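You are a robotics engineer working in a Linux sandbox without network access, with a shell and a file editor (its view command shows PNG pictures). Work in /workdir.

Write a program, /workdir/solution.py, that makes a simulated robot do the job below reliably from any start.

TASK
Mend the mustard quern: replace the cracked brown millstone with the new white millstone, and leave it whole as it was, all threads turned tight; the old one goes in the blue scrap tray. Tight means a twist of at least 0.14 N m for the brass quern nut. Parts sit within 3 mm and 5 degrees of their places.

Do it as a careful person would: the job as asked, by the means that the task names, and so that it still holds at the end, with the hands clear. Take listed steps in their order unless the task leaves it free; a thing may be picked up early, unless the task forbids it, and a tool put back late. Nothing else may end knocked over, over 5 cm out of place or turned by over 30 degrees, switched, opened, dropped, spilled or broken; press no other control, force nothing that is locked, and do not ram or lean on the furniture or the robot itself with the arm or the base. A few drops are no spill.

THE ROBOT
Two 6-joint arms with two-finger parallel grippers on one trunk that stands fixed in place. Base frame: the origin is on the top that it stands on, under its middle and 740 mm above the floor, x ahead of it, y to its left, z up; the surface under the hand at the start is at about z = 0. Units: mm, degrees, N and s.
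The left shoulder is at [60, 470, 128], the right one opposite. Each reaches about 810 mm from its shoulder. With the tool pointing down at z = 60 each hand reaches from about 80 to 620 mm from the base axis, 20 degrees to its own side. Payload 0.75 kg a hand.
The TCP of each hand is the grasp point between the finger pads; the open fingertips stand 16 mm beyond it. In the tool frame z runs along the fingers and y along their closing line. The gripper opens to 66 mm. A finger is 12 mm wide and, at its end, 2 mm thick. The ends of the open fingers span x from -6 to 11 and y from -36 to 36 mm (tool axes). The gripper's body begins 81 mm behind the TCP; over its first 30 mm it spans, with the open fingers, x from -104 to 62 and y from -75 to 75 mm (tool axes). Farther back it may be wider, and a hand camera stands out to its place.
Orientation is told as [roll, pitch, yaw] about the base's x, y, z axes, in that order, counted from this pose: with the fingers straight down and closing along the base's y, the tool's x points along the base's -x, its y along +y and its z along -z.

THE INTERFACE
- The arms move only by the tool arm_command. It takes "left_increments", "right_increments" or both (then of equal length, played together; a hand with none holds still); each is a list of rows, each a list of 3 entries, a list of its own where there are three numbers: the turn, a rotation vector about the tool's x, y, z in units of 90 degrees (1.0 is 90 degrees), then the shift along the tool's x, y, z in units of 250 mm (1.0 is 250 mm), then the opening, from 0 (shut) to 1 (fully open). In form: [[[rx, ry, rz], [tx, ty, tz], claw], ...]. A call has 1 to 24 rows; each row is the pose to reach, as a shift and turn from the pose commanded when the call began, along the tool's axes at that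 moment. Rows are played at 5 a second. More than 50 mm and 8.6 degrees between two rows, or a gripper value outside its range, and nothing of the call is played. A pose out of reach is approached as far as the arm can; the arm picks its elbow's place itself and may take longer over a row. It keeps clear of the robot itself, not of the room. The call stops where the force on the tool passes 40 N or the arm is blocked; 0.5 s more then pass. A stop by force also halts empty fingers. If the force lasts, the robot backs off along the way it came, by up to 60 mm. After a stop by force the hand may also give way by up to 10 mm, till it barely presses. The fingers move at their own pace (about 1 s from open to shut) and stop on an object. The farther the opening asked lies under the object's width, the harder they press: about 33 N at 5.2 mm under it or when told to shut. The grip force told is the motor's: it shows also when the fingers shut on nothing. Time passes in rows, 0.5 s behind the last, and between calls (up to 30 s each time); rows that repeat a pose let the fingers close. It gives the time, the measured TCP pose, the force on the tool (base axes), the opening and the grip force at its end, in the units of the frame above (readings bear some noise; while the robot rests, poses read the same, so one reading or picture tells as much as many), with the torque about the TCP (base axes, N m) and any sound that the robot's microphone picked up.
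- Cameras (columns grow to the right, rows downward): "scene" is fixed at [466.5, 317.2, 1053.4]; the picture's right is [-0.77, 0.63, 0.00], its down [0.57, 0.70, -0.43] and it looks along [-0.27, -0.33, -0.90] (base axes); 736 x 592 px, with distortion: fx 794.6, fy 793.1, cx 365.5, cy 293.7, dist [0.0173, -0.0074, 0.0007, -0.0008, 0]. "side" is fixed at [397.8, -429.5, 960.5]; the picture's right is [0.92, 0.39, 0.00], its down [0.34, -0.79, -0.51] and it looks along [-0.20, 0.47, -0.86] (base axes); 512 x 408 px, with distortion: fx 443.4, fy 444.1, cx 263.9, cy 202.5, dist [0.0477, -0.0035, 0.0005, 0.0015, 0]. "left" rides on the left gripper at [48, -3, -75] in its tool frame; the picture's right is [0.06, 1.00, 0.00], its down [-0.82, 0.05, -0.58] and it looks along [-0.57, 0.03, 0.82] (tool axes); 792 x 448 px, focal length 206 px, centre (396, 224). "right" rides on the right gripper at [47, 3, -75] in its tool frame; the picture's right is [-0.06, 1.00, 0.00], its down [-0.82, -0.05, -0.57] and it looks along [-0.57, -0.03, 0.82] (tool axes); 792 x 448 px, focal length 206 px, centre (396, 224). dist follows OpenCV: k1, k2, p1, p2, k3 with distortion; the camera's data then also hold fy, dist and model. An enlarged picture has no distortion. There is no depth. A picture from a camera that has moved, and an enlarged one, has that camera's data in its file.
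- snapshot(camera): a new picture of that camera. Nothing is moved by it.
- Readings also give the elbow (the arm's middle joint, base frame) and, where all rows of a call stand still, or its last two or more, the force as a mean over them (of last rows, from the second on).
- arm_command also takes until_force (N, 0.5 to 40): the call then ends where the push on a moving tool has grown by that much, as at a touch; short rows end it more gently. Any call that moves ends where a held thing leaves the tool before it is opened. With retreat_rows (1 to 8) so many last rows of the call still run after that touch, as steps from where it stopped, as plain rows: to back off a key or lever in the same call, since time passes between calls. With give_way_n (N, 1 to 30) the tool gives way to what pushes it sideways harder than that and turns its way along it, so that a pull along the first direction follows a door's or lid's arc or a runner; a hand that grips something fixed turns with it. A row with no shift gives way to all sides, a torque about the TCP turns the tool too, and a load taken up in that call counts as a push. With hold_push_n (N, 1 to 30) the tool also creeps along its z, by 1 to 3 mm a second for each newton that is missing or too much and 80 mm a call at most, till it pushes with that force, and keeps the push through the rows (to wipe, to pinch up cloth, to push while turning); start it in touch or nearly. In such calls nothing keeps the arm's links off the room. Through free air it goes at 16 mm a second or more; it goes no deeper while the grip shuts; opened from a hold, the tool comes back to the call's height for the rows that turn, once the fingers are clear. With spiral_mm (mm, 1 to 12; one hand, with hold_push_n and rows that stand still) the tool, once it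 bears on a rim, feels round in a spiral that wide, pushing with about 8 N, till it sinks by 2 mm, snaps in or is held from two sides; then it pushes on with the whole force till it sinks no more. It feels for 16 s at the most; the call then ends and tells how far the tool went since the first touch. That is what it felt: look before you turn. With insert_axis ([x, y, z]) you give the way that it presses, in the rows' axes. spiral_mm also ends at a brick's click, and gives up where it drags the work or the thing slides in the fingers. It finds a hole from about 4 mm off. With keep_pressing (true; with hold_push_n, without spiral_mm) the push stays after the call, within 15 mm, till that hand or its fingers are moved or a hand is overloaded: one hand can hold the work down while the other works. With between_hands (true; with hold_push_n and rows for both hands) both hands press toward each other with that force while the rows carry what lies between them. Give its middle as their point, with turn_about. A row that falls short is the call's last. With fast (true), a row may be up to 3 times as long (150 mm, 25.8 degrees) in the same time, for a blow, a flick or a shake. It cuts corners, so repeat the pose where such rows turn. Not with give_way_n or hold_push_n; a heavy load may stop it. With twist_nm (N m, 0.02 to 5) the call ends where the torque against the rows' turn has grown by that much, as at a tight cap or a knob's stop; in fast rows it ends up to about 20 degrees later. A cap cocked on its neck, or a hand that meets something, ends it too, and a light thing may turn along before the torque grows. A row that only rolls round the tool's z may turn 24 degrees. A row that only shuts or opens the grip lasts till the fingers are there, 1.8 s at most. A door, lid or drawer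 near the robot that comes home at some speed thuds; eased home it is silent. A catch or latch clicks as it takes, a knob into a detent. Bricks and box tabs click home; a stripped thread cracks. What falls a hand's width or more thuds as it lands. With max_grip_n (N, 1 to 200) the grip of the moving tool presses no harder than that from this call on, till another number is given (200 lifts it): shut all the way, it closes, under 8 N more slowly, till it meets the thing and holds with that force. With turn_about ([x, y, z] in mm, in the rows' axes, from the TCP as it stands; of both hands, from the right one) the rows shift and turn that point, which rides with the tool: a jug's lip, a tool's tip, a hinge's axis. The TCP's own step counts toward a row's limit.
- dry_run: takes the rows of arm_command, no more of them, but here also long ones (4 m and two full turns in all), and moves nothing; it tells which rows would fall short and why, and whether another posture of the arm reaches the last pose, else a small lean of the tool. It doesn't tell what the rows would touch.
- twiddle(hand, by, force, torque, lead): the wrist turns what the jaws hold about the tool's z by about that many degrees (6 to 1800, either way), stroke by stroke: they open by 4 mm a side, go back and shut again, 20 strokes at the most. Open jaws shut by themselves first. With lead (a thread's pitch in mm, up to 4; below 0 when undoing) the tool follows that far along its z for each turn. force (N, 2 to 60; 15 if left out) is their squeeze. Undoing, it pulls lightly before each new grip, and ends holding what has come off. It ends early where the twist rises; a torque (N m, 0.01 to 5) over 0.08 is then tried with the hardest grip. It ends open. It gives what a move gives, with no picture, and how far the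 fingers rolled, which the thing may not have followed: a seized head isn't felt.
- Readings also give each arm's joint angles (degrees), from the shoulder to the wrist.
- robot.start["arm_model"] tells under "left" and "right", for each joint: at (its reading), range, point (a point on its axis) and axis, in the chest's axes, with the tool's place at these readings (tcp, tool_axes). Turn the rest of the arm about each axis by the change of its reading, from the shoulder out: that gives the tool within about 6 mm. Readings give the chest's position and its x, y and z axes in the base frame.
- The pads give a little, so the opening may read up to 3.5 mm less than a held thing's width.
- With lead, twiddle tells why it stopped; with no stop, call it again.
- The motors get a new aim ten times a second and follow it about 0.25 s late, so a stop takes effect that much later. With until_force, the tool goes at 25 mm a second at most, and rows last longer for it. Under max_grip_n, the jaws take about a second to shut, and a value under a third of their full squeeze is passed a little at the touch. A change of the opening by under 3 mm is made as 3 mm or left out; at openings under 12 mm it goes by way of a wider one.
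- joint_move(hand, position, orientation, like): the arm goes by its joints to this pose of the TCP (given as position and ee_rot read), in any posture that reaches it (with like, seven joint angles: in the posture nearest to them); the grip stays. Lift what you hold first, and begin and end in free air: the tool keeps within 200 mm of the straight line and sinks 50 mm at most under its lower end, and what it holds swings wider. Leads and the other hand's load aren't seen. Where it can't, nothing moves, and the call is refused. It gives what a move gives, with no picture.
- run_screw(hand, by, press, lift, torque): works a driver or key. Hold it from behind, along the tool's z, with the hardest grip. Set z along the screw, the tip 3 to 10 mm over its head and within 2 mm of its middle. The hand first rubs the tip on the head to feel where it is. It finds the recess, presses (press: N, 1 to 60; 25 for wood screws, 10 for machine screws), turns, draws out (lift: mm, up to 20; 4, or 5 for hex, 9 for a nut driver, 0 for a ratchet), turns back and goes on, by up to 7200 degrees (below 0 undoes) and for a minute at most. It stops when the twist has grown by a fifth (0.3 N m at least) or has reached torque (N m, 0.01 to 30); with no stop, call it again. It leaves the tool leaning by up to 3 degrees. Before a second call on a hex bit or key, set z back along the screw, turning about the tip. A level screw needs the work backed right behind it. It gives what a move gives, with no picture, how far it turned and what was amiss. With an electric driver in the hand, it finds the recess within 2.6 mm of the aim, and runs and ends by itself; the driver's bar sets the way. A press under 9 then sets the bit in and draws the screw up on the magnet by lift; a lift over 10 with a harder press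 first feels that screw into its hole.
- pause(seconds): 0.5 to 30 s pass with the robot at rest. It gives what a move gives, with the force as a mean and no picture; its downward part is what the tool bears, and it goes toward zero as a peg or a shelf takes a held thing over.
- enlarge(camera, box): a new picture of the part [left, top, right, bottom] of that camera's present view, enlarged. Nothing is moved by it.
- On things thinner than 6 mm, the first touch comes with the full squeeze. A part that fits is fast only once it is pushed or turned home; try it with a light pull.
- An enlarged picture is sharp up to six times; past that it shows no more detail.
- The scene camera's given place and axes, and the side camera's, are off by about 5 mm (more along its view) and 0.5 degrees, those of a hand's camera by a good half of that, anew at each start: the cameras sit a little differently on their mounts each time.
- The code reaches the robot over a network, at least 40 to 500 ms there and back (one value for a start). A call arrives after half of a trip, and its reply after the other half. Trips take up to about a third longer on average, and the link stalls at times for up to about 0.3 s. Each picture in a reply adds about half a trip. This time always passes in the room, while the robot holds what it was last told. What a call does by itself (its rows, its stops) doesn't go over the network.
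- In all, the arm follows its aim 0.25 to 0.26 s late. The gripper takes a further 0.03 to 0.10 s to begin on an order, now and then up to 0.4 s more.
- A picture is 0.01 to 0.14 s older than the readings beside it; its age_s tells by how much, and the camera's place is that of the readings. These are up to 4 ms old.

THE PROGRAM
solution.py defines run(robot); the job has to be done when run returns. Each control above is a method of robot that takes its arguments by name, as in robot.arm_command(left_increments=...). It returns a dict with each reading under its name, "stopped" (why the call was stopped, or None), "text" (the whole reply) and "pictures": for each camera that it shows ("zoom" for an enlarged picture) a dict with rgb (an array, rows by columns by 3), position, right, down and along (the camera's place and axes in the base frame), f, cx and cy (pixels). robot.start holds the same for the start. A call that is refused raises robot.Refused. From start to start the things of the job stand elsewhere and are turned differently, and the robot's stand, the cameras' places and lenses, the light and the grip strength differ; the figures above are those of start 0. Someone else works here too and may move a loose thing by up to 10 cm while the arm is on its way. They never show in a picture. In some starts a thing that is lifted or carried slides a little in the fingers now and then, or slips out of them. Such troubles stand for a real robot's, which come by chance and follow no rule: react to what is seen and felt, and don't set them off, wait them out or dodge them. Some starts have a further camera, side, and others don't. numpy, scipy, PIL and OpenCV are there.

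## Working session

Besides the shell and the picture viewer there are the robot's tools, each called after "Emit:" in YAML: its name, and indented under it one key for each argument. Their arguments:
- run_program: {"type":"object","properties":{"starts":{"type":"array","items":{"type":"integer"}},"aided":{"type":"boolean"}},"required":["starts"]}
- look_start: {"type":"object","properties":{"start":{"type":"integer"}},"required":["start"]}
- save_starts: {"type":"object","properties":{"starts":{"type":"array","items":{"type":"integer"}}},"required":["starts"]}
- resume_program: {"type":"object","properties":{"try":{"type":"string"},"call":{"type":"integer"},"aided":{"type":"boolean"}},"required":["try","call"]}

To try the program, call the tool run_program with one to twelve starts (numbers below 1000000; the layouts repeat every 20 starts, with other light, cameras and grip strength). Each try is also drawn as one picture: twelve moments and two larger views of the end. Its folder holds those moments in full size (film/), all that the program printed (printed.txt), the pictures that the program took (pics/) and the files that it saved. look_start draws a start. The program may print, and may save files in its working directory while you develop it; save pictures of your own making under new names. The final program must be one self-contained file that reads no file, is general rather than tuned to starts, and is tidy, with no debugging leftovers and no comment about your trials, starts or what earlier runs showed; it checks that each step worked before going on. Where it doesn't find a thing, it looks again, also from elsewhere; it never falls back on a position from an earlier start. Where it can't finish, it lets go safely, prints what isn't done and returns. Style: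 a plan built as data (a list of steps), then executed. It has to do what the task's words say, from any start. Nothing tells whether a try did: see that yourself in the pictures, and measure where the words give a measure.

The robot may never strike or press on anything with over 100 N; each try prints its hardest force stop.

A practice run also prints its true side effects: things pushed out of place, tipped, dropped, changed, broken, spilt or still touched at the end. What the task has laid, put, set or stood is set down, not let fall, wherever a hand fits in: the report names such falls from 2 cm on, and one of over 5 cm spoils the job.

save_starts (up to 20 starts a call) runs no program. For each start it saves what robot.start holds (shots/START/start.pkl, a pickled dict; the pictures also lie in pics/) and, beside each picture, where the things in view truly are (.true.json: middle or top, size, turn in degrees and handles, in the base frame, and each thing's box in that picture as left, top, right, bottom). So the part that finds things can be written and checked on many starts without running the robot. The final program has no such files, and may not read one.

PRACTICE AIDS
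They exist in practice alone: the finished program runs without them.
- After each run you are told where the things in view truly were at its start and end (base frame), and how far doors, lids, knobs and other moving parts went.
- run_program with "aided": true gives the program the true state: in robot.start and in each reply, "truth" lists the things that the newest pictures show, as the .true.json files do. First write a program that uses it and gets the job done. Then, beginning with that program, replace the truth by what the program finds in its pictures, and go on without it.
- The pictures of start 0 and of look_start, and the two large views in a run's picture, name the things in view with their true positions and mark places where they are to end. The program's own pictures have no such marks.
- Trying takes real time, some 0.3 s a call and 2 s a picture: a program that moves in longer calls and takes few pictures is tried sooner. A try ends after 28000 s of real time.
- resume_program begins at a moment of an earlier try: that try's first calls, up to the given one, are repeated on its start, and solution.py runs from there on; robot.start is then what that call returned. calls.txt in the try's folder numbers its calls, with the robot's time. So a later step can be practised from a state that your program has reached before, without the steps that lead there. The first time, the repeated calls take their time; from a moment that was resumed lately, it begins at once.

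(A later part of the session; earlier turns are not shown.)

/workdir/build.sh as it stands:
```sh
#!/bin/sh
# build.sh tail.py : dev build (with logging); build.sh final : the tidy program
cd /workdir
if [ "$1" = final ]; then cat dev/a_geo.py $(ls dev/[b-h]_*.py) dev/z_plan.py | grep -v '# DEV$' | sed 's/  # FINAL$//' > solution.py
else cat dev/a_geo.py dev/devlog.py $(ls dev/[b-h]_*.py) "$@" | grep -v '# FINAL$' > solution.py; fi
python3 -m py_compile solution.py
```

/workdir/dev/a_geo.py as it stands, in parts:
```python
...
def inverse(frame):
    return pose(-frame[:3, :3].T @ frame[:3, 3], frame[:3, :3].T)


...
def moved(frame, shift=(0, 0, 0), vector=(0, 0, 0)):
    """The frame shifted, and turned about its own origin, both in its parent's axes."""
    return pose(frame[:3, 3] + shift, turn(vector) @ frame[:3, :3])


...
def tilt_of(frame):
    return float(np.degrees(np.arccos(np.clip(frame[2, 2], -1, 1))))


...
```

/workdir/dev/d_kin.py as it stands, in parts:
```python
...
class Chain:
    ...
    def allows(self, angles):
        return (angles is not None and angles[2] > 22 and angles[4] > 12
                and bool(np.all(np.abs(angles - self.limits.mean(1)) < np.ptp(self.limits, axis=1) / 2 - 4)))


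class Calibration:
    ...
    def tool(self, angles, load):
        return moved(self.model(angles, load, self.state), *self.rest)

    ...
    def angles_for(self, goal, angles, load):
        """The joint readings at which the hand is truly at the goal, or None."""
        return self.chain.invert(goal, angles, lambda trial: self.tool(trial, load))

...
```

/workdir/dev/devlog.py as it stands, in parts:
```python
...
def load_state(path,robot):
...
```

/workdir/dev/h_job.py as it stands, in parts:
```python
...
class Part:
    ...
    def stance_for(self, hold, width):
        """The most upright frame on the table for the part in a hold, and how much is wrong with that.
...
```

Emit:
resume_program:
  try: "065_start413"
  call: 194
  aided: true

```text
start 413: the program ran to its end; ended at 759 s after 173 calls; force stops 0; side effects: none; picture: runs/067_start413/film.png
truly, at the start (base frame, mm): new white millstone middle [306.0, -140.0, 21.0], turned -83.0 degrees; yellow stone cover middle [132.0, 30.0, 73.0], turned 90.0 degrees; red hand wheel middle [132.0, 31.0, 122.0], turned 90.0 degrees; brass quern nut middle [132.0, 30.0, 133.0], turned 90.0 degrees; cracked brown millstone middle [132.0, 30.0, 69.0], turned 90.0 degrees; quern scrap top [61.0, 244.0, 4.0], turned 62.0 degrees; blue scrap tray middle [61.0, 244.0, 15.0], turned 62.0 degrees
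truly, at the end (base frame, mm): new white millstone middle [132.0, 30.0, 69.0], turned -151.0 degrees; yellow stone cover middle [132.0, 29.0, 73.0], turned 90.0 degrees; red hand wheel middle [132.0, 31.0, 122.0], turned 90.0 degrees; brass quern nut middle [132.0, 30.0, 133.0], turned 144.0 degrees; cracked brown millstone middle [57.0, 243.0, 25.0], turned 30.0 degrees; quern scrap top [61.0, 244.0, 4.0], turned 62.0 degrees
The quern is mended.
```

```bash
cd /workdir; ./build.sh dev/z_plan.py; python3 - <<'EOF'
import glob,re,collections,os
tot=collections.Counter(); fails=[]
for d in sorted(glob.glob('runs/0[4-6]*_start*')):
    p=d+'/printed.txt'
    if not os.path.exists(p): continue
    c=open(d+'/calls.txt').read().split('\n') if os.path.exists(d+'/calls.txt') else []
    t=open(p).read()
    if len(glob.glob(d.split('_')[0]+'_start*'))<4: continue
    ok='The quern is mended' in t
    sl=re.findall(r'the ([a-z ]+) slipped out',t)
    tot['tries']+=1; tot['ok']+=ok; tot['with slip']+=bool(sl); tot['with slip ok']+=bool(sl) and ok
    for s in sl: tot['slip '+s]+=1
    if not ok: fails.append((d[5:],sl,[l for l in t.split('\n') if l and not l.startswith('Not done')][-1][:110]))
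print(dict(tot))
for f in fails: print(f)
EOF
```

```text
Traceback (most recent call last):
  File "<stdin>", line 13, in <module>
IndexError: list index out of range
```

Emit:
run_program:
  starts: [416,417,418,419,420,421,422,423,424,425,426,427]
  aided: true

```text
start 416: the program ran to its end; ended at 750 s after 301 calls; force stops 0; side effects: none; picture: runs/068_start416/film.png
truly, at the start (base frame, mm): new white millstone middle [102.0, -261.0, 21.0], turned -50.0 degrees; yellow stone cover middle [132.0, -20.0, 73.0], turned 90.0 degrees; red hand wheel middle [132.0, -19.0, 122.0], turned 90.0 degrees; brass quern nut middle [132.0, -20.0, 133.0], turned 90.0 degrees; cracked brown millstone middle [132.0, -20.0, 69.0], turned 90.0 degrees; quern scrap top [195.0, 169.0, 4.0], turned 123.0 degrees
truly, at the end (base frame, mm): new white millstone middle [132.0, -20.0, 69.0], turned -92.0 degrees; yellow stone cover middle [132.0, -21.0, 73.0], turned 90.0 degrees; red hand wheel middle [132.0, -19.0, 122.0], turned 90.0 degrees; brass quern nut middle [132.0, -20.0, 133.0], turned 134.0 degrees; cracked brown millstone middle [198.0, 166.0, 25.0], turned 30.0 degrees; quern scrap top [195.0, 169.0, 4.0], turned 123.0 degrees; blue scrap tray middle [195.0, 169.0, 15.0], turned 123.0 degrees
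The quern is mended.

start 417: the program ran to its end; ended at 667 s after 305 calls; force stops 0; side effects: none; picture: runs/068_start417/film.png
truly, at the start (base frame, mm): new white millstone middle [123.0, -280.0, 21.0], turned 55.0 degrees; yellow stone cover middle [132.0, -20.0, 73.0], turned 90.0 degrees; red hand wheel middle [132.0, -19.0, 122.0], turned 90.0 degrees; brass quern nut middle [132.0, -20.0, 133.0], turned 90.0 degrees; cracked brown millstone middle [132.0, -20.0, 69.0], turned 90.0 degrees; quern scrap top [67.0, 224.0, 4.0], turned 68.0 degrees; blue scrap tray middle [67.0, 224.0, 15.0], turned 68.0 degrees
truly, at the end (base frame, mm): new white millstone middle [132.0, -19.0, 69.0], turned 29.0 degrees; yellow stone cover middle [132.0, -18.0, 73.0], turned 89.0 degrees; red hand wheel middle [132.0, -19.0, 122.0], turned 91.0 degrees; brass quern nut middle [132.0, -20.0, 133.0], turned 106.0 degrees; cracked brown millstone middle [75.0, 220.0, 25.0], turned 30.0 degrees; quern scrap top [67.0, 223.0, 4.0], turned 68.0 degrees
The quern is mended.

start 418: the program ran to its end; ended at 595 s after 292 calls; force stops 0; side effects: none; picture: runs/068_start418/film.png
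truly, at the start (base frame, mm): new white millstone middle [278.0, 152.0, 21.0], turned -147.0 degrees; yellow stone cover middle [268.0, -80.0, 73.0], turned -90.0 degrees; red hand wheel middle [268.0, -81.0, 122.0], turned -90.0 degrees; brass quern nut middle [268.0, -80.0, 133.0], turned -90.0 degrees; cracked brown millstone middle [268.0, -80.0, 69.0], turned -90.0 degrees; quern scrap top [142.0, -258.0, 4.0], turned -99.0 degrees; blue scrap tray middle [142.0, -258.0, 15.0], turned -99.0 degrees; quern leaflet middle [510.0, 34.0, 133.0], turned -76.0 degrees
truly, at the end (base frame, mm): new white millstone middle [268.0, -80.0, 69.0], turned -151.0 degrees; yellow stone cover middle [269.0, -79.0, 73.0], turned -90.0 degrees; red hand wheel middle [268.0, -81.0, 122.0], turned -89.0 degrees; brass quern nut middle [268.0, -80.0, 133.0], turned -28.0 degrees; cracked brown millstone middle [143.0, -257.0, 25.0], turned -91.0 degrees; quern scrap top [142.0, -258.0, 4.0], turned -99.0 degrees; blue scrap tray middle [142.0, -258.0, 15.0], turned -99.0 degrees
The quern is mended.

start 419: the program ran to its end; ended at 737 s after 299 calls; force stops 0; side effects: none; picture: runs/068_start419/film.png
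truly, at the start (base frame, mm): new white millstone middle [137.0, 125.0, 21.0], turned -80.0 degrees; yellow stone cover middle [268.0, 20.0, 73.0], turned -90.0 degrees; red hand wheel middle [268.0, 19.0, 122.0], turned -90.0 degrees; brass quern nut middle [268.0, 20.0, 133.0], turned -90.0 degrees; cracked brown millstone middle [268.0, 20.0, 69.0], turned -90.0 degrees; quern scrap top [232.0, -174.0, 4.0], turned -111.0 degrees; blue scrap tray middle [232.0, -174.0, 15.0], turned -111.0 degrees; quern leaflet middle [570.0, 64.0, 133.0], turned -110.0 degrees
truly, at the end (base frame, mm): new white millstone middle [268.0, 21.0, 69.0], turned -90.0 degrees; yellow stone cover middle [267.0, 20.0, 73.0], turned -90.0 degrees; red hand wheel middle [267.0, 19.0, 122.0], turned -91.0 degrees; brass quern nut middle [268.0, 20.0, 133.0], turned -19.0 degrees; cracked brown millstone middle [232.0, -174.0, 25.0], turned -90.0 degrees; quern scrap top [232.0, -174.0, 4.0], turned -111.0 degrees; blue scrap tray middle [232.0, -174.0, 15.0], turned -111.0 degrees
The quern is mended.

start 420: the program ran to its end; ended at 813 s after 317 calls; force stops 0; side effects: none; picture: runs/068_start420/film.png
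truly, at the start (base frame, mm): new white millstone middle [147.0, -279.0, 21.0], turned 156.0 degrees; yellow stone cover middle [182.0, -70.0, 73.0], turned 90.0 degrees; red hand wheel middle [182.0, -69.0, 122.0], turned 90.0 degrees; brass quern nut middle [182.0, -70.0, 133.0], turned 90.0 degrees; cracked brown millstone middle [182.0, -70.0, 69.0], turned 90.0 degrees; quern scrap top [233.0, 105.0, 4.0], turned 60.0 degrees
truly, at the end (base frame, mm): new white millstone middle [182.0, -69.0, 69.0], turned 150.0 degrees; yellow stone cover middle [183.0, -70.0, 73.0], turned 90.0 degrees; red hand wheel middle [182.0, -69.0, 122.0], turned 90.0 degrees; brass quern nut middle [182.0, -70.0, 133.0], turned -63.0 degrees; cracked brown millstone middle [231.0, 106.0, 25.0], turned 120.0 degrees; quern scrap top [233.0, 105.0, 4.0], turned 60.0 degrees
take the hand wheel off: the hand wheel slipped out of the fingers
The quern is mended.

start 421: the program ran to its end; ended at 627 s after 293 calls; force stops 0; side effects: none; picture: runs/068_start421/film.png
truly, at the start (base frame, mm): new white millstone middle [349.0, 152.0, 21.0], turned -33.0 degrees; yellow stone cover middle [268.0, -80.0, 73.0], turned -90.0 degrees; red hand wheel middle [268.0, -81.0, 122.0], turned -90.0 degrees; brass quern nut middle [268.0, -80.0, 133.0], turned -90.0 degrees; cracked brown millstone middle [268.0, -80.0, 69.0], turned -90.0 degrees; quern scrap top [312.0, -268.0, 4.0], turned -67.0 degrees; blue scrap tray middle [312.0, -268.0, 15.0], turned -67.0 degrees; quern leaflet middle [579.0, -53.0, 133.0], turned -99.0 degrees
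truly, at the end (base frame, mm): new white millstone middle [268.0, -80.0, 69.0], turned -31.0 degrees; yellow stone cover middle [268.0, -80.0, 73.0], turned -90.0 degrees; red hand wheel middle [268.0, -81.0, 122.0], turned -89.0 degrees; brass quern nut middle [268.0, -80.0, 133.0], turned -26.0 degrees; cracked brown millstone middle [313.0, -258.0, 25.0], turned -120.0 degrees; quern scrap top [312.0, -268.0, 4.0], turned -67.0 degrees; blue scrap tray middle [312.0, -268.0, 15.0], turned -67.0 degrees
The quern is mended.

start 422: the program ran to its end; ended at 704 s after 317 calls; force stops 0; side effects: none; picture: runs/068_start422/film.png
truly, at the start (base frame, mm): new white millstone middle [290.0, 202.0, 21.0], turned -172.0 degrees; yellow stone cover middle [218.0, 70.0, 73.0], turned -90.0 degrees; red hand wheel middle [218.0, 69.0, 122.0], turned -90.0 degrees; brass quern nut middle [218.0, 70.0, 133.0], turned -90.0 degrees; cracked brown millstone middle [218.0, 70.0, 69.0], turned -90.0 degrees; quern scrap top [185.0, -180.0, 4.0], turned -110.0 degrees; quern leaflet middle [483.0, 86.0, 133.0], turned -88.0 degrees; blue scrap tray middle [185.0, -180.0, 15.0], turned -110.0 degrees
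truly, at the end (base frame, mm): new white millstone middle [218.0, 70.0, 69.0], turned -149.0 degrees; yellow stone cover middle [218.0, 69.0, 73.0], turned -90.0 degrees; red hand wheel middle [218.0, 69.0, 122.0], turned -90.0 degrees; brass quern nut middle [218.0, 70.0, 133.0], turned -45.0 degrees; cracked brown millstone middle [185.0, -180.0, 25.0], turned -89.0 degrees; quern scrap top [186.0, -179.0, 4.0], turned -110.0 degrees; blue scrap tray middle [186.0, -179.0, 15.0], turned -110.0 degrees
take the hand wheel off: the hand wheel slipped out of the fingers
The quern is mended.

start 423: the program ran to its end; ended at 762 s after 324 calls; force stops 0; side effects: none; picture: runs/068_start423/film.png
truly, at the start (base frame, mm): new white millstone middle [218.0, 174.0, 21.0], turned 178.0 degrees; yellow stone cover middle [168.0, 20.0, 73.0], turned -90.0 degrees; red hand wheel middle [168.0, 19.0, 122.0], turned -90.0 degrees; brass quern nut middle [168.0, 20.0, 133.0], turned -90.0 degrees; cracked brown millstone middle [168.0, 20.0, 69.0], turned -90.0 degrees; quern scrap top [197.0, -165.0, 4.0], turned -77.0 degrees; quern leaflet middle [444.0, -103.0, 133.0], turned -88.0 degrees; blue scrap tray middle [197.0, -165.0, 15.0], turned -77.0 degrees
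truly, at the end (base frame, mm): new white millstone middle [169.0, 20.0, 69.0], turned 150.0 degrees; yellow stone cover middle [169.0, 19.0, 73.0], turned -90.0 degrees; red hand wheel middle [168.0, 19.0, 122.0], turned -91.0 degrees; brass quern nut middle [168.0, 20.0, 133.0], turned 73.0 degrees; cracked brown millstone middle [197.0, -164.0, 25.0], turned -120.0 degrees; quern scrap top [197.0, -165.0, 4.0], turned -77.0 degrees; quern leaflet middle [444.0, -103.0, 133.0], turned -88.0 degrees; blue scrap tray middle [197.0, -165.0, 15.0], turned -77.0 degrees
put the white millstone on: the white millstone does not sit as it should
start the nut on its thread: the brass nut has been moved
The quern is mended.

start 424: the program ran to its end; ended at 614 s after 286 calls; force stops 0; side effects: none; picture: runs/068_start424/film.png
truly, at the start (base frame, mm): new white millstone middle [35.0, -167.0, 21.0], turned 101.0 degrees; yellow stone cover middle [182.0, -70.0, 73.0], turned 90.0 degrees; red hand wheel middle [182.0, -69.0, 122.0], turned 90.0 degrees; brass quern nut middle [182.0, -70.0, 133.0], turned 90.0 degrees; cracked brown millstone middle [182.0, -70.0, 69.0], turned 90.0 degrees; quern scrap top [248.0, 138.0, 4.0], turned 91.0 degrees
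truly, at the end (base frame, mm): new white millstone middle [182.0, -70.0, 69.0], turned 30.0 degrees; yellow stone cover middle [183.0, -69.0, 73.0], turned 90.0 degrees; red hand wheel middle [182.0, -69.0, 122.0], turned 91.0 degrees; brass quern nut middle [182.0, -70.0, 133.0], turned -168.0 degrees; cracked brown millstone middle [247.0, 137.0, 25.0], turned 120.0 degrees; quern scrap top [248.0, 138.0, 4.0], turned 91.0 degrees
The quern is mended.

start 425: the program ran to its end; ended at 1329 s after 629 calls; force stops 0; side effects: none; picture: runs/068_start425/film.png
truly, at the start (base frame, mm): new white millstone middle [7.0, -184.0, 21.0], turned 152.0 degrees; yellow stone cover middle [132.0, -20.0, 73.0], turned 90.0 degrees; red hand wheel middle [132.0, -19.0, 122.0], turned 90.0 degrees; brass quern nut middle [132.0, -20.0, 133.0], turned 90.0 degrees; cracked brown millstone middle [132.0, -20.0, 69.0], turned 90.0 degrees; quern scrap top [246.0, 202.0, 4.0], turned 95.0 degrees; blue scrap tray middle [246.0, 202.0, 15.0], turned 95.0 degrees
truly, at the end (base frame, mm): new white millstone middle [132.0, -20.0, 69.0], turned -90.0 degrees; yellow stone cover middle [133.0, -20.0, 73.0], turned 93.0 degrees; red hand wheel middle [132.0, -19.0, 122.0], turned 91.0 degrees; brass quern nut middle [132.0, -20.0, 133.0], turned -25.0 degrees; cracked brown millstone middle [247.0, 202.0, 25.0], turned 59.0 degrees; quern scrap top [246.0, 202.0, 4.0], turned 95.0 degrees; blue scrap tray middle [246.0, 202.0, 15.0], turned 95.0 degrees
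unscrew the nut: the brass nut slipped out of the fingers
put the hand wheel back: the hand wheel slipped out of the fingers
start the nut on its thread: the thread did not take the nut
The quern is mended.

start 426: the program ran to its end; ended at 643 s after 315 calls; force stops 0; side effects: none; picture: runs/068_start426/film.png
truly, at the start (base frame, mm): new white millstone middle [126.0, -197.0, 21.0], turned 79.0 degrees; yellow stone cover middle [132.0, 30.0, 73.0], turned 90.0 degrees; red hand wheel middle [132.0, 31.0, 122.0], turned 90.0 degrees; brass quern nut middle [132.0, 30.0, 133.0], turned 90.0 degrees; cracked brown millstone middle [132.0, 30.0, 69.0], turned 90.0 degrees; quern scrap top [83.0, 235.0, 4.0], turned 87.0 degrees; blue scrap tray middle [83.0, 235.0, 15.0], turned 87.0 degrees
truly, at the end (base frame, mm): new white millstone middle [132.0, 30.0, 69.0], turned 29.0 degrees; yellow stone cover middle [132.0, 29.0, 73.0], turned 90.0 degrees; red hand wheel middle [132.0, 32.0, 122.0], turned 90.0 degrees; brass quern nut middle [132.0, 30.0, 133.0], turned 138.0 degrees; cracked brown millstone middle [83.0, 236.0, 25.0], turned 29.0 degrees; quern scrap top [83.0, 235.0, 4.0], turned 87.0 degrees
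The quern is mended.

start 427: the program ran to its end; ended at 689 s after 297 calls; force stops 0; side effects: none; picture: runs/068_start427/film.png
truly, at the start (base frame, mm): new white millstone middle [167.0, -207.0, 21.0], turned -41.0 degrees; yellow stone cover middle [132.0, 30.0, 73.0], turned 90.0 degrees; red hand wheel middle [132.0, 31.0, 122.0], turned 90.0 degrees; brass quern nut middle [132.0, 30.0, 133.0], turned 90.0 degrees; quern scrap top [72.0, 237.0, 4.0], turned 101.0 degrees; blue scrap tray middle [72.0, 237.0, 15.0], turned 101.0 degrees
truly, at the end (base frame, mm): new white millstone middle [133.0, 30.0, 69.0], turned -91.0 degrees; yellow stone cover middle [133.0, 29.0, 73.0], turned 90.0 degrees; red hand wheel middle [132.0, 30.0, 122.0], turned 90.0 degrees; brass quern nut middle [132.0, 30.0, 133.0], turned -176.0 degrees; cracked brown millstone middle [72.0, 235.0, 25.0], turned 29.0 degrees; quern scrap top [72.0, 237.0, 4.0], turned 101.0 degrees; blue scrap tray middle [72.0, 237.0, 15.0], turned 101.0 degrees
The quern is mended.
```

```bash
cd /workdir; cat > stats.py <<'EOF'
import glob,re,collections,os,sys
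tot=collections.Counter(); fails=[]
for d in sorted(glob.glob('runs/0*_start*')):
    if int(d[5:8])<int(sys.argv[1]): continue
    p=d+'/printed.txt'
    if not os.path.exists(p) or len(glob.glob(d.split('_')[0]+'_start*'))<4: continue
    t=open(p).read()
    if not t.strip(): continue
    ok='The quern is mended' in t
    sl=re.findall(r'the ([a-z ]+) slipped out',t)
    tot['tries']+=1; tot['ok']+=ok; tot['with slip']+=bool(sl); tot['with slip ok']+=bool(sl) and ok
    for s in sl: tot['slip '+s]+=1
    if not ok: fails.append((d[5:],sl,([l for l in t.split('\n') if l and not l.startswith('Not done')] or [''])[-1][:110]))
print(dict(tot))
for f in fails: print(f)
EOF
python3 stats.py 40; awk '/##### put the white/,/##### put the cover/' runs/068_start423/log.txt | grep -E "examine white|TRUTH|lowered|TROUBLE" | cut -c1-90 | sed -n 1,16p; grep "examine cracked" runs/068_start423/log.txt | head -2
```

```text
{'tries': 136, 'ok': 131, 'with slip': 32, 'with slip ok': 30, 'slip brass nut': 14, 'slip hand wheel': 17, 'slip white millstone': 6, 'slip cracked millstone': 4}
('050_start309', ['brass nut'], 'lay the nut aside: the left arm was stopped on its way')
('052_start318', ['white millstone', 'white millstone'], 'put the white millstone on: no hand can get at the white millstone')
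('058_start327', [], 'put the cover back: the fingers missed the cover')
('060_start352', [], 'put the cover back: the fingers missed the cover')
('061_start364', [], 'put the cover back: the hand did not get to the cover')
  examine white millstone [221.22 163.47  -0.46] -3.92 0.0 0.83
  TRUTH NEW 218,174,21 y178 t0 | COV -42,251,38 y-120 t0 | WHL 379,248,32 y-91 t0 | NUT 99
  TRUTH NEW 170,18,162 y149 t0 | COV -42,251,38 y-120 t0 | WHL 379,248,32 y-91 t0 | NUT 99
lowered 128.9 399.4 tool [172.27   7.36 180.72] w 25.8 33.1 F [ 0.1  0.4 -6.2] [-0.15, 0.0
  TRUTH NEW 169,19,151 y149 t1 | COV -42,251,38 y-120 t0 | WHL 379,248,32 y-91 t0 | NUT 99
lowered 57.2 408.1 tool [172.     7.58 109.05] w 25.8 32.9 F [ 0.4 -0.7 -4.8] [-0.02, 0.03
  TRUTH NEW 168,19,79 y149 t0 | COV -42,251,38 y-120 t0 | WHL 379,248,32 y-91 t0 | NUT 99,
lowered 47.9 412.6 tool [171.73   8.56  99.81] w 25.8 33.5 F [ 0.7 -0.3 -4.9] [-0.07, 0.01
  TRUTH NEW 168,19,70 y148 t1 | COV -42,251,38 y-120 t0 | WHL 379,248,32 y-91 t0 | NUT 99,
  TRUTH NEW 168,19,70 y148 t1 | COV -42,251,38 y-120 t0 | WHL 379,248,32 y-91 t0 | NUT 99,
  examine white millstone [171.7    9.36  48.18] -33.92 0.0 0.8
!!! TROUBLE the white millstone does not sit as it should 
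  TRUTH NEW 168,19,69 y148 t0 | COV -42,251,38 y-120 t0 | WHL 379,248,32 y-91 t0 | NUT 99,
  examine white millstone [171.68   9.35  48.13] -33.93 0.0 0.83
  TRUTH NEW 168,19,69 y148 t0 | COV -42,251,38 y-120 t0 | WHL 379,248,32 y-91 t0 | NUT 99,
  TRUTH NEW 169,19,163 y151 t0 | COV -42,251,38 y-120 t0 | WHL 379,248,32 y-91 t0 | NUT 99
  examine cracked millstone [172.18  10.01  47.  ] 30.35 0.0 0.93
  examine cracked millstone [172.12   9.63  47.33] 30.67 0.0 0.98
```

Emit:
run_program:
  starts: [428,429,430,431,432,433,434,435,436,437,438,439]
  aided: true

```text
start 428: the program ran to its end; ended at 611 s after 285 calls; force stops 0; side effects: none; picture: runs/069_start428/film.png
truly, at the start (base frame, mm): new white millstone middle [308.0, 224.0, 21.0], turned -36.0 degrees; yellow stone cover middle [168.0, 20.0, 73.0], turned -90.0 degrees; red hand wheel middle [168.0, 19.0, 122.0], turned -90.0 degrees; brass quern nut middle [168.0, 20.0, 133.0], turned -90.0 degrees; cracked brown millstone middle [168.0, 20.0, 69.0], turned -90.0 degrees; quern scrap top [293.0, -185.0, 4.0], turned -76.0 degrees; blue scrap tray middle [293.0, -185.0, 15.0], turned -76.0 degrees; quern leaflet middle [536.0, -33.0, 133.0], turned -100.0 degrees
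truly, at the end (base frame, mm): new white millstone middle [168.0, 20.0, 69.0], turned -30.0 degrees; yellow stone cover middle [168.0, 19.0, 73.0], turned -90.0 degrees; red hand wheel middle [168.0, 19.0, 122.0], turned -90.0 degrees; brass quern nut middle [168.0, 20.0, 133.0], turned -149.0 degrees; cracked brown millstone middle [293.0, -184.0, 25.0], turned -120.0 degrees; quern scrap top [293.0, -185.0, 4.0], turned -76.0 degrees; blue scrap tray middle [293.0, -185.0, 15.0], turned -76.0 degrees
The quern is mended.

start 429: the program ran to its end; ended at 877 s after 391 calls; force stops 1, the hardest at 40 N; side effects: none; picture: runs/069_start429/film.png
truly, at the start (base frame, mm): new white millstone middle [255.0, 183.0, 21.0], turned -106.0 degrees; yellow stone cover middle [218.0, -30.0, 73.0], turned -90.0 degrees; red hand wheel middle [218.0, -31.0, 122.0], turned -90.0 degrees; brass quern nut middle [218.0, -30.0, 133.0], turned -90.0 degrees; cracked brown millstone middle [218.0, -30.0, 69.0], turned -90.0 degrees; quern scrap top [243.0, -224.0, 4.0], turned -109.0 degrees; blue scrap tray middle [243.0, -224.0, 15.0], turned -109.0 degrees; quern leaflet middle [529.0, -40.0, 133.0], turned -70.0 degrees
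truly, at the end (base frame, mm): new white millstone middle [218.0, -30.0, 69.0], turned -90.0 degrees; yellow stone cover middle [217.0, -28.0, 73.0], turned -90.0 degrees; red hand wheel middle [218.0, -31.0, 122.0], turned -90.0 degrees; brass quern nut middle [218.0, -30.0, 133.0], turned -23.0 degrees; cracked brown millstone middle [243.0, -225.0, 25.0], turned -90.0 degrees; quern scrap top [243.0, -224.0, 4.0], turned -109.0 degrees; blue scrap tray middle [243.0, -224.0, 15.0], turned -109.0 degrees
put the cracked millstone in the scrap tray: the cracked millstone slipped out of the fingers
put the white millstone on: the white millstone does not sit as it should
start the nut on its thread: the brass nut slipped out of the fingers
The quern is mended.

start 430: the program ran to its end; ended at 661 s after 302 calls; force stops 0; side effects: none; picture: runs/069_start430/film.png
truly, at the start (base frame, mm): new white millstone middle [164.0, 179.0, 21.0], turned 97.0 degrees; yellow stone cover middle [268.0, 20.0, 73.0], turned -90.0 degrees; red hand wheel middle [268.0, 19.0, 122.0], turned -90.0 degrees; brass quern nut middle [268.0, 20.0, 133.0], turned -90.0 degrees; cracked brown millstone middle [268.0, 20.0, 69.0], turned -90.0 degrees; quern scrap top [278.0, -178.0, 4.0], turned -91.0 degrees; blue scrap tray middle [278.0, -178.0, 15.0], turned -91.0 degrees; quern leaflet middle [526.0, 138.0, 133.0], turned -102.0 degrees
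truly, at the end (base frame, mm): new white millstone middle [268.0, 20.0, 69.0], turned 90.0 degrees; yellow stone cover middle [268.0, 21.0, 73.0], turned -89.0 degrees; red hand wheel middle [268.0, 19.0, 122.0], turned -91.0 degrees; brass quern nut middle [268.0, 20.0, 133.0], turned -23.0 degrees; cracked brown millstone middle [281.0, -176.0, 25.0], turned -89.0 degrees; quern scrap top [278.0, -178.0, 4.0], turned -91.0 degrees; blue scrap tray middle [278.0, -178.0, 15.0], turned -91.0 degrees; quern leaflet middle [526.0, 138.0, 133.0], turned -102.0 degrees
The quern is mended.

start 431: the program ran to its end; ended at 3944 s after 1279 calls; force stops 0; side effects: none; picture: runs/069_start431/film.png
truly, at the start (base frame, mm): new white millstone middle [212.0, 221.0, 21.0], turned -50.0 degrees; yellow stone cover middle [268.0, -80.0, 73.0], turned -90.0 degrees; red hand wheel middle [268.0, -81.0, 122.0], turned -90.0 degrees; brass quern nut middle [268.0, -80.0, 133.0], turned -90.0 degrees; cracked brown millstone middle [268.0, -80.0, 69.0], turned -90.0 degrees; quern scrap top [230.0, -239.0, 4.0], turned -95.0 degrees; blue scrap tray middle [230.0, -239.0, 15.0], turned -95.0 degrees; quern leaflet middle [565.0, -31.0, 133.0], turned -76.0 degrees
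truly, at the end (base frame, mm): new white millstone middle [268.0, -80.0, 69.0], turned -90.0 degrees; yellow stone cover middle [269.0, -80.0, 73.0], turned -90.0 degrees; red hand wheel middle [268.0, -81.0, 122.0], turned -91.0 degrees; brass quern nut middle [58.0, -12.0, 13.0], turned -56.0 degrees; cracked brown millstone middle [232.0, -238.0, 25.0], turned -120.0 degrees; quern scrap top [230.0, -238.0, 4.0], turned -95.0 degrees; blue scrap tray middle [230.0, -238.0, 15.0], turned -95.0 degrees
start the nut on its thread: the brass nut slipped out of the fingers
start the nut on its thread: no hand can get at the brass nut
start the nut on its thread: the brass nut is nowhere to be seen
start the nut on its thread: the brass nut is nowhere to be seen
start the nut on its thread: the brass nut is nowhere to be seen
start the nut on its thread: the brass nut is nowhere to be seen
start the nut on its thread: the brass nut is nowhere to be seen
start the nut on its thread: the brass nut is nowhere to be seen
start the nut on its thread: the brass nut is nowhere to be seen
start the nut on its thread: the brass nut is nowhere to be seen
Not done: start the nut on its thread; turn the nut tight; take the hands away

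start 432: the program ran to its end; ended at 728 s after 296 calls; force stops 0; side effects: none; picture: runs/069_start432/film.png
truly, at the start (base frame, mm): new white millstone middle [72.0, -245.0, 21.0], turned 3.0 degrees; yellow stone cover middle [182.0, 30.0, 73.0], turned 90.0 degrees; red hand wheel middle [182.0, 31.0, 122.0], turned 90.0 degrees; brass quern nut middle [182.0, 30.0, 133.0], turned 90.0 degrees; cracked brown millstone middle [182.0, 30.0, 69.0], turned 90.0 degrees; quern scrap top [217.0, 269.0, 4.0], turned 122.0 degrees; blue scrap tray middle [217.0, 269.0, 15.0], turned 122.0 degrees
truly, at the end (base frame, mm): new white millstone middle [72.0, -245.0, 21.0], turned 3.0 degrees; yellow stone cover middle [181.0, 29.0, 73.0], turned 96.0 degrees; red hand wheel middle [341.0, 428.0, 18.0], turned -22.0 degrees; brass quern nut middle [365.0, 148.0, 7.0], turned -19.0 degrees; cracked brown millstone middle [182.0, 30.0, 69.0], turned 90.0 degrees; quern scrap top [217.0, 269.0, 4.0], turned 122.0 degrees; blue scrap tray middle [217.0, 269.0, 15.0], turned 122.0 degrees
take the hand wheel off: the hand wheel slipped out of the fingers
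take the hand wheel off: the hand wheel slipped out of the fingers
take the hand wheel off: the left arm cannot reach [438. 271.  50.]
take the hand wheel off: the left arm cannot reach [400. 420.  50.]
take the hand wheel off: the left arm cannot reach [300. 461.  51.]
take the hand wheel off: the left arm cannot reach [412. 523.  49.]
take the hand wheel off: the left arm cannot reach [-141.  327.   53.]
take the hand wheel off: the left arm has no free way to [370.  59.  89.]
take the hand wheel off: the left arm has no free way to [419. -18.  89.]
take the hand wheel off: the left arm cannot reach [ -5. 156.  52.]
Not done: take the hand wheel off; take the cover off; put the cracked millstone in the scrap tray; put the white millstone on; put the cover back; put the hand wheel back; start the nut on its thread; turn the nut tight; take the hands away

start 433: the program ran to its end; ended at 729 s after 317 calls; force stops 0; side effects: none; picture: runs/069_start433/film.png
truly, at the start (base frame, mm): new white millstone middle [306.0, -140.0, 21.0], turned -83.0 degrees; yellow stone cover middle [132.0, 30.0, 73.0], turned 90.0 degrees; red hand wheel middle [132.0, 31.0, 122.0], turned 90.0 degrees; brass quern nut middle [132.0, 30.0, 133.0], turned 90.0 degrees; cracked brown millstone middle [132.0, 30.0, 69.0], turned 90.0 degrees; quern scrap top [61.0, 244.0, 4.0], turned 62.0 degrees; blue scrap tray middle [61.0, 244.0, 15.0], turned 62.0 degrees
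truly, at the end (base frame, mm): new white millstone middle [132.0, 31.0, 69.0], turned -91.0 degrees; yellow stone cover middle [132.0, 31.0, 73.0], turned 90.0 degrees; red hand wheel middle [132.0, 31.0, 122.0], turned 91.0 degrees; brass quern nut middle [132.0, 30.0, 133.0], turned -132.0 degrees; cracked brown millstone middle [62.0, 244.0, 25.0], turned 30.0 degrees; quern scrap top [61.0, 244.0, 4.0], turned 62.0 degrees
The quern is mended.

start 434: the program ran to its end; ended at 612 s after 299 calls; force stops 0; side effects: none; picture: runs/069_start434/film.png
truly, at the start (base frame, mm): new white millstone middle [254.0, 104.0, 21.0], turned 120.0 degrees; yellow stone cover middle [268.0, -80.0, 73.0], turned -90.0 degrees; red hand wheel middle [268.0, -81.0, 122.0], turned -90.0 degrees; brass quern nut middle [268.0, -80.0, 133.0], turned -90.0 degrees; cracked brown millstone middle [268.0, -80.0, 69.0], turned -90.0 degrees; quern scrap top [210.0, -274.0, 4.0], turned -95.0 degrees; blue scrap tray middle [210.0, -274.0, 15.0], turned -95.0 degrees; quern leaflet middle [540.0, 14.0, 133.0], turned -80.0 degrees
truly, at the end (base frame, mm): new white millstone middle [268.0, -80.0, 69.0], turned 150.0 degrees; yellow stone cover middle [268.0, -79.0, 73.0], turned -90.0 degrees; red hand wheel middle [268.0, -81.0, 122.0], turned -89.0 degrees; brass quern nut middle [268.0, -80.0, 133.0], turned 105.0 degrees; cracked brown millstone middle [211.0, -273.0, 25.0], turned -90.0 degrees; quern scrap top [210.0, -274.0, 4.0], turned -95.0 degrees; blue scrap tray middle [210.0, -274.0, 15.0], turned -95.0 degrees
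The quern is mended.

start 435: the program ran to its end; ended at 716 s after 292 calls; force stops 0; side effects: none; picture: runs/069_start435/film.png
truly, at the start (base frame, mm): new white millstone middle [249.0, 217.0, 21.0], turned 61.0 degrees; yellow stone cover middle [268.0, -80.0, 73.0], turned -90.0 degrees; red hand wheel middle [268.0, -81.0, 122.0], turned -90.0 degrees; brass quern nut middle [268.0, -80.0, 133.0], turned -90.0 degrees; cracked brown millstone middle [268.0, -80.0, 69.0], turned -90.0 degrees; quern scrap top [219.0, -262.0, 4.0], turned -70.0 degrees; blue scrap tray middle [219.0, -262.0, 15.0], turned -70.0 degrees; quern leaflet middle [504.0, -94.0, 133.0], turned -78.0 degrees
truly, at the end (base frame, mm): new white millstone middle [268.0, -80.0, 69.0], turned 30.0 degrees; yellow stone cover middle [268.0, -79.0, 73.0], turned -90.0 degrees; red hand wheel middle [268.0, -81.0, 122.0], turned -91.0 degrees; brass quern nut middle [268.0, -80.0, 133.0], turned 15.0 degrees; cracked brown millstone middle [220.0, -262.0, 25.0], turned -120.0 degrees; quern scrap top [219.0, -261.0, 4.0], turned -70.0 degrees; blue scrap tray middle [219.0, -261.0, 15.0], turned -70.0 degrees
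The quern is mended.

start 436: the program ran to its end; ended at 657 s after 306 calls; force stops 0; side effects: none; picture: runs/069_start436/film.png
truly, at the start (base frame, mm): new white millstone middle [102.0, -261.0, 21.0], turned -50.0 degrees; yellow stone cover middle [132.0, -20.0, 73.0], turned 90.0 degrees; red hand wheel middle [132.0, -19.0, 122.0], turned 90.0 degrees; brass quern nut middle [132.0, -20.0, 133.0], turned 90.0 degrees; cracked brown millstone middle [132.0, -20.0, 69.0], turned 90.0 degrees; quern scrap top [195.0, 169.0, 4.0], turned 123.0 degrees; blue scrap tray middle [195.0, 169.0, 15.0], turned 123.0 degrees
truly, at the end (base frame, mm): new white millstone middle [132.0, -20.0, 69.0], turned -91.0 degrees; yellow stone cover middle [132.0, -19.0, 73.0], turned 91.0 degrees; red hand wheel middle [132.0, -19.0, 122.0], turned 91.0 degrees; brass quern nut middle [132.0, -20.0, 133.0], turned 109.0 degrees; cracked brown millstone middle [196.0, 168.0, 25.0], turned 31.0 degrees; quern scrap top [195.0, 169.0, 4.0], turned 123.0 degrees; blue scrap tray middle [195.0, 169.0, 15.0], turned 123.0 degrees
The quern is mended.

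start 437: the program ran to its end; ended at 700 s after 376 calls; force stops 0; side effects: none; picture: runs/069_start437/film.png
truly, at the start (base frame, mm): new white millstone middle [123.0, -280.0, 21.0], turned 55.0 degrees; yellow stone cover middle [132.0, -20.0, 73.0], turned 90.0 degrees; red hand wheel middle [132.0, -19.0, 122.0], turned 90.0 degrees; brass quern nut middle [132.0, -20.0, 133.0], turned 90.0 degrees; cracked brown millstone middle [132.0, -20.0, 69.0], turned 90.0 degrees; quern scrap top [67.0, 224.0, 4.0], turned 68.0 degrees; blue scrap tray middle [67.0, 224.0, 15.0], turned 68.0 degrees
truly, at the end (base frame, mm): new white millstone middle [132.0, -20.0, 69.0], turned 28.0 degrees; yellow stone cover middle [132.0, -19.0, 73.0], turned 90.0 degrees; red hand wheel middle [132.0, -19.0, 122.0], turned 90.0 degrees; brass quern nut middle [132.0, -20.0, 133.0], turned -143.0 degrees; cracked brown millstone middle [67.0, 224.0, 25.0], turned 29.0 degrees; quern scrap top [67.0, 224.0, 4.0], turned 68.0 degrees
The quern is mended.

start 438: the program ran to its end; ended at 691 s after 297 calls; force stops 0; side effects: none; picture: runs/069_start438/film.png
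truly, at the start (base frame, mm): new white millstone middle [278.0, 152.0, 21.0], turned -147.0 degrees; yellow stone cover middle [268.0, -80.0, 73.0], turned -90.0 degrees; red hand wheel middle [268.0, -81.0, 122.0], turned -90.0 degrees; brass quern nut middle [268.0, -80.0, 133.0], turned -90.0 degrees; cracked brown millstone middle [268.0, -80.0, 69.0], turned -90.0 degrees; quern scrap top [142.0, -258.0, 4.0], turned -99.0 degrees; blue scrap tray middle [142.0, -258.0, 15.0], turned -99.0 degrees; quern leaflet middle [510.0, 34.0, 133.0], turned -76.0 degrees
truly, at the end (base frame, mm): new white millstone middle [268.0, -79.0, 69.0], turned -150.0 degrees; yellow stone cover middle [268.0, -80.0, 73.0], turned -90.0 degrees; red hand wheel middle [268.0, -81.0, 122.0], turned -90.0 degrees; brass quern nut middle [268.0, -80.0, 133.0], turned -23.0 degrees; cracked brown millstone middle [143.0, -257.0, 25.0], turned -90.0 degrees; quern scrap top [142.0, -258.0, 4.0], turned -99.0 degrees; blue scrap tray middle [142.0, -258.0, 15.0], turned -99.0 degrees
The quern is mended.

start 439: the program ran to its end; ended at 627 s after 306 calls; force stops 0; side effects: none; picture: runs/069_start439/film.png
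truly, at the start (base frame, mm): new white millstone middle [137.0, 125.0, 21.0], turned -80.0 degrees; yellow stone cover middle [268.0, 20.0, 73.0], turned -90.0 degrees; red hand wheel middle [268.0, 19.0, 122.0], turned -90.0 degrees; brass quern nut middle [268.0, 20.0, 133.0], turned -90.0 degrees; cracked brown millstone middle [268.0, 20.0, 69.0], turned -90.0 degrees; quern scrap top [232.0, -174.0, 4.0], turned -111.0 degrees; blue scrap tray middle [232.0, -174.0, 15.0], turned -111.0 degrees; quern leaflet middle [570.0, 64.0, 133.0], turned -110.0 degrees
truly, at the end (base frame, mm): new white millstone middle [268.0, 19.0, 69.0], turned -90.0 degrees; yellow stone cover middle [269.0, 21.0, 73.0], turned -90.0 degrees; red hand wheel middle [268.0, 19.0, 122.0], turned -91.0 degrees; brass quern nut middle [268.0, 20.0, 133.0], turned -19.0 degrees; cracked brown millstone middle [233.0, -171.0, 25.0], turned -89.0 degrees; quern scrap top [232.0, -172.0, 4.0], turned -111.0 degrees; blue scrap tray middle [232.0, -172.0, 15.0], turned -111.0 degrees
The quern is mended.
```

```bash
cd /workdir; awk '/##### take the hand wheel off/,0' runs/069_start432/log.txt | grep -E "TROUBLE|TRUTH|pinch|lies|spot chosen|in hand|letting|gripped|STATE|surface" | sed 's/NEW[^|]*| //; s/COV[^|]*| //; s/NUT.*//' | cut -c1-150 | uniq | head -60
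```

```text
gripped 172.9 tool [176.62  39.72 125.18] w 28.5 33.4 F [ 0.1 -0.8 -0.1] [0.0, 0.08, 0.0] 
  TRUTH WHL 182,30,122 y86 t0 | 
  in hand hand wheel [-4.18  0.53 34.07] [ 0.28 -0.15 -0.  ] 0.91
  spot chosen [  0. 240.   0.] 53.88 43.6 0.8788 0.0
!!! TROUBLE the hand wheel slipped out of the fingers 
  TRUTH WHL 157,58,129 y147 t64 | 
== STATE c97 call 97
  lies hand wheel [177.37  54.43 115.87] 64.01 mounted False askew True
  TRUTH WHL 157,58,129 y147 t64 | 
  pinch 11 4 -14.71 left w 27.5 lean 51 rel 30 stance 0 room 7.35
gripped 257.7 tool [150.95  73.56 138.59] w 27.4 33.8 F [-0.4  2.1  0.2] [0.0, 0.15, -0.02] 
  TRUTH WHL 156,57,129 y141 t64 | 
  in hand hand wheel [10.66 -0.31 37.07] [-21.82 -60.36  -0.12] 0.77
  in hand hand wheel [10.66 -0.32 37.07] [-21.69 -60.4   -0.33] 0.77
  in hand hand wheel [ 6.35 -0.84 35.34] [-24.25 -56.06  -1.55] 0.69
  in hand hand wheel [10.67 -0.32 37.07] [-21.68 -60.41  -0.35] 0.77
  spot chosen [ 340. -120.    0.] 64.64 4.51 0.9187 0.0
!!! TROUBLE the hand wheel slipped out of the fingers 
  TRUTH WHL 359,127,18 y39 t163 | 
== STATE c129 call 129
  lies hand wheel [345.4  130.23  46.61] 162.69 mounted False askew True
  TRUTH WHL 359,128,18 y39 t163 | 
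  pinch 115 84 -45.74 left w 27.5 lean 43 rel 120 stance 56 room 15.17
gripped 334.2 tool [353.95 138.77  43.17] w 29.2 33.1 F [-1.8  0.7 -0.5] [-0.1, 0.08, 0.01] 
  TRUTH WHL 358,129,18 y39 t163 | 
  in hand hand wheel [11.74  0.22  5.57] [137.33 110.07  27.51] 0.95
  spot chosen [420. 260.   0.] 48.07 -2.55 1.0 55.21
  in hand hand wheel [11.24  0.14  5.7 ] [ 44.7  -32.21 -11.51] 0.93
  surface 1.0
!!! TROUBLE the left arm cannot reach [438. 271.  50.] 
  TRUTH WHL 422,249,90 y68 t55 | 
== STATE c161 call 161
  spot chosen [400. 440.   0.] 86.18 -1.7 1.0 55.98
  in hand hand wheel [11.47  0.25  5.27] [-54.77 -16.2   -4.3 ] 0.9
  surface 1.0
!!! TROUBLE the left arm cannot reach [400. 420.  50.] 
  TRUTH WHL 405,433,89 y-76 t57 | 
== STATE c169 call 169
  spot chosen [300. 440.   0.] 23.48 -2.35 0.5782 56.74
  in hand hand wheel [11.42  0.17  5.48] [ 54.5   -9.08 -14.4 ] 0.88
  surface 1.0
!!! TROUBLE the left arm cannot reach [300. 461.  51.] 
  TRUTH WHL 302,428,91 y67 t56 | 
== STATE c176 call 176
  spot chosen [400. 540.   0.] 38.08 -1.4 0.03 55.98
  in hand hand wheel [11.3   0.23  5.56] [-57.71 -16.16  -0.91] 0.97
  surface 1.0
!!! TROUBLE the left arm cannot reach [412. 523.  49.] 
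  TRUTH WHL 405,533,91 y-73 t60 | 
== STATE c184 call 184
  spot chosen [-120.  320.    0.] 62.12 -3.05 0.9778 58.4
  in hand hand wheel [11.23  0.28  5.76] [ -3.78  56.62 -15.41] 0.85
  surface 1.0
!!! TROUBLE the left arm cannot reach [-141.  327.   53.] 
  TRUTH WHL -108,311,92 y-179 t57 | 
== STATE c191 call 191
  spot chosen [360.  40.   0.] 21.07 -17.77 0.9929 57.2
!!! TROUBLE the left arm has no free way to [370.  59.  89.] 
  TRUTH WHL -108,311,92 y-179 t57 | 
== STATE c193 call 193
```

```bash
cd /workdir; cat dev/env.py; cat > /tmp/t1.py <<'EOF'
exec(open('/workdir/dev/env.py').read())
for c in (161,169,176,184,191):
    shop,n=load_state(f'/workdir/runs/069_start432/state_c{c}.pkl',None)
    arm=shop.arms[0]; part=arm.part
    print(c,arm.angles.round(1),'lean',round(180-tilt_of(arm.tool),1),arm.tool[:3,3].round(0))
    for dz in (0,-20,-36,-50):
        a=arm.calibration.angles_for(moved(arm.tool,dz*Z),arm.angles,arm.load); print('   ',dz,a.round(1),arm.chain.allows(a))
print(arm.chain.limits)
hold=inverse(arm.in_hand); st,f=part.stance_for(hold,arm.span); print(tilt_of(st),f,180-tilt_of(st@hold))
EOF
python3 /tmp/t1.py 2>&1 | tail -40
```

```text
import os,sys,glob
os.chdir('/tmp')
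for f in ['a_geo','devlog']+[os.path.basename(p)[:-3] for p in sorted(glob.glob('/workdir/dev/[b-h]_*.py'))]+['viz']: exec(compile(open(f'/workdir/dev/{f}.py').read(),f,'exec'))
def log(*a): print(*[round(x,2) if isinstance(x,float) else x for x in a])
R='/workdir/runs/'
161 [ -4.6  35.2  90.2 -57.6  93.3 144.4] lean 65.9 [432. 277.  84.]
    0 [ -4.6  35.2  90.2 -57.6  93.3 144.4] True
    -20 [ -4.6  37.5  90.6 -57.4  91.8 146.6] True
    -36 [ -4.6  39.4  90.6 -57.4  90.7 148.2] True
    -50 [ -4.6  41.1  90.6 -57.3  89.7 149.6] True
169 [ -30.1   32.    93.8   38.6  102.3 -142.6] lean 63.0 [406. 418.  85.]
    0 [ -30.1   32.    93.8   38.6  102.3 -142.6] True
    -20 [ -30.1   34.3   94.3   38.2  100.2 -144.4] True
    -36 [ -30.1   36.2   94.5   38.    98.6 -145.8] True
    -50 [ -30.1   38.    94.5   37.8   97.2 -146.9] True
176 [ 27.3  17.5 121.8 -40.4  94.7 151.7] lean 64.9 [304. 461.  85.]
    0 [ 27.3  17.5 121.8 -40.4  94.7 151.7] True
    -20 [ 27.3  20.6 122.2 -40.2  91.9 153.8] True
    -36 [ 27.3  23.2 122.3 -40.1  89.8 155.5] True
    -50 [ 27.3  25.5 122.3 -40.1  88.  157. ] True
184 [ -17.7   25.9  104.1   45.8   92.8 -139. ] lean 62.5 [407. 518.  87.]
    0 [ -17.7   25.9  104.1   45.8   92.8 -139. ] True
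    -20 [ -17.7   28.3  104.6   45.7   90.8 -141.2] True
    -36 [ -17.7   30.4  104.8   45.7   89.2 -142.9] True
    -50 [ -17.7   32.3  104.9   45.7   87.9 -144.4] True
191 [-158.4   26.5  105.8   20.8  108.3 -158.6] lean 65.9 [-140.  321.   86.]
    0 [-158.4   26.5  105.8   20.8  108.3 -158.6] True
    -20 [-158.4   29.1  106.1   20.4  105.6 -159.8] True
    -36 [-158.4   31.3  106.3   20.1  103.4 -160.7] True
    -50 [-158.4   33.2  106.2   20.   101.6 -161.5] True
[[-175.  175.]
 [-104.   70.]
 [   2.  178.]
 [-175.  175.]
 [-105.  126.]
 [-175.  175.]]
57.1996725308665 57.1996725308665 65.63419709758982
```

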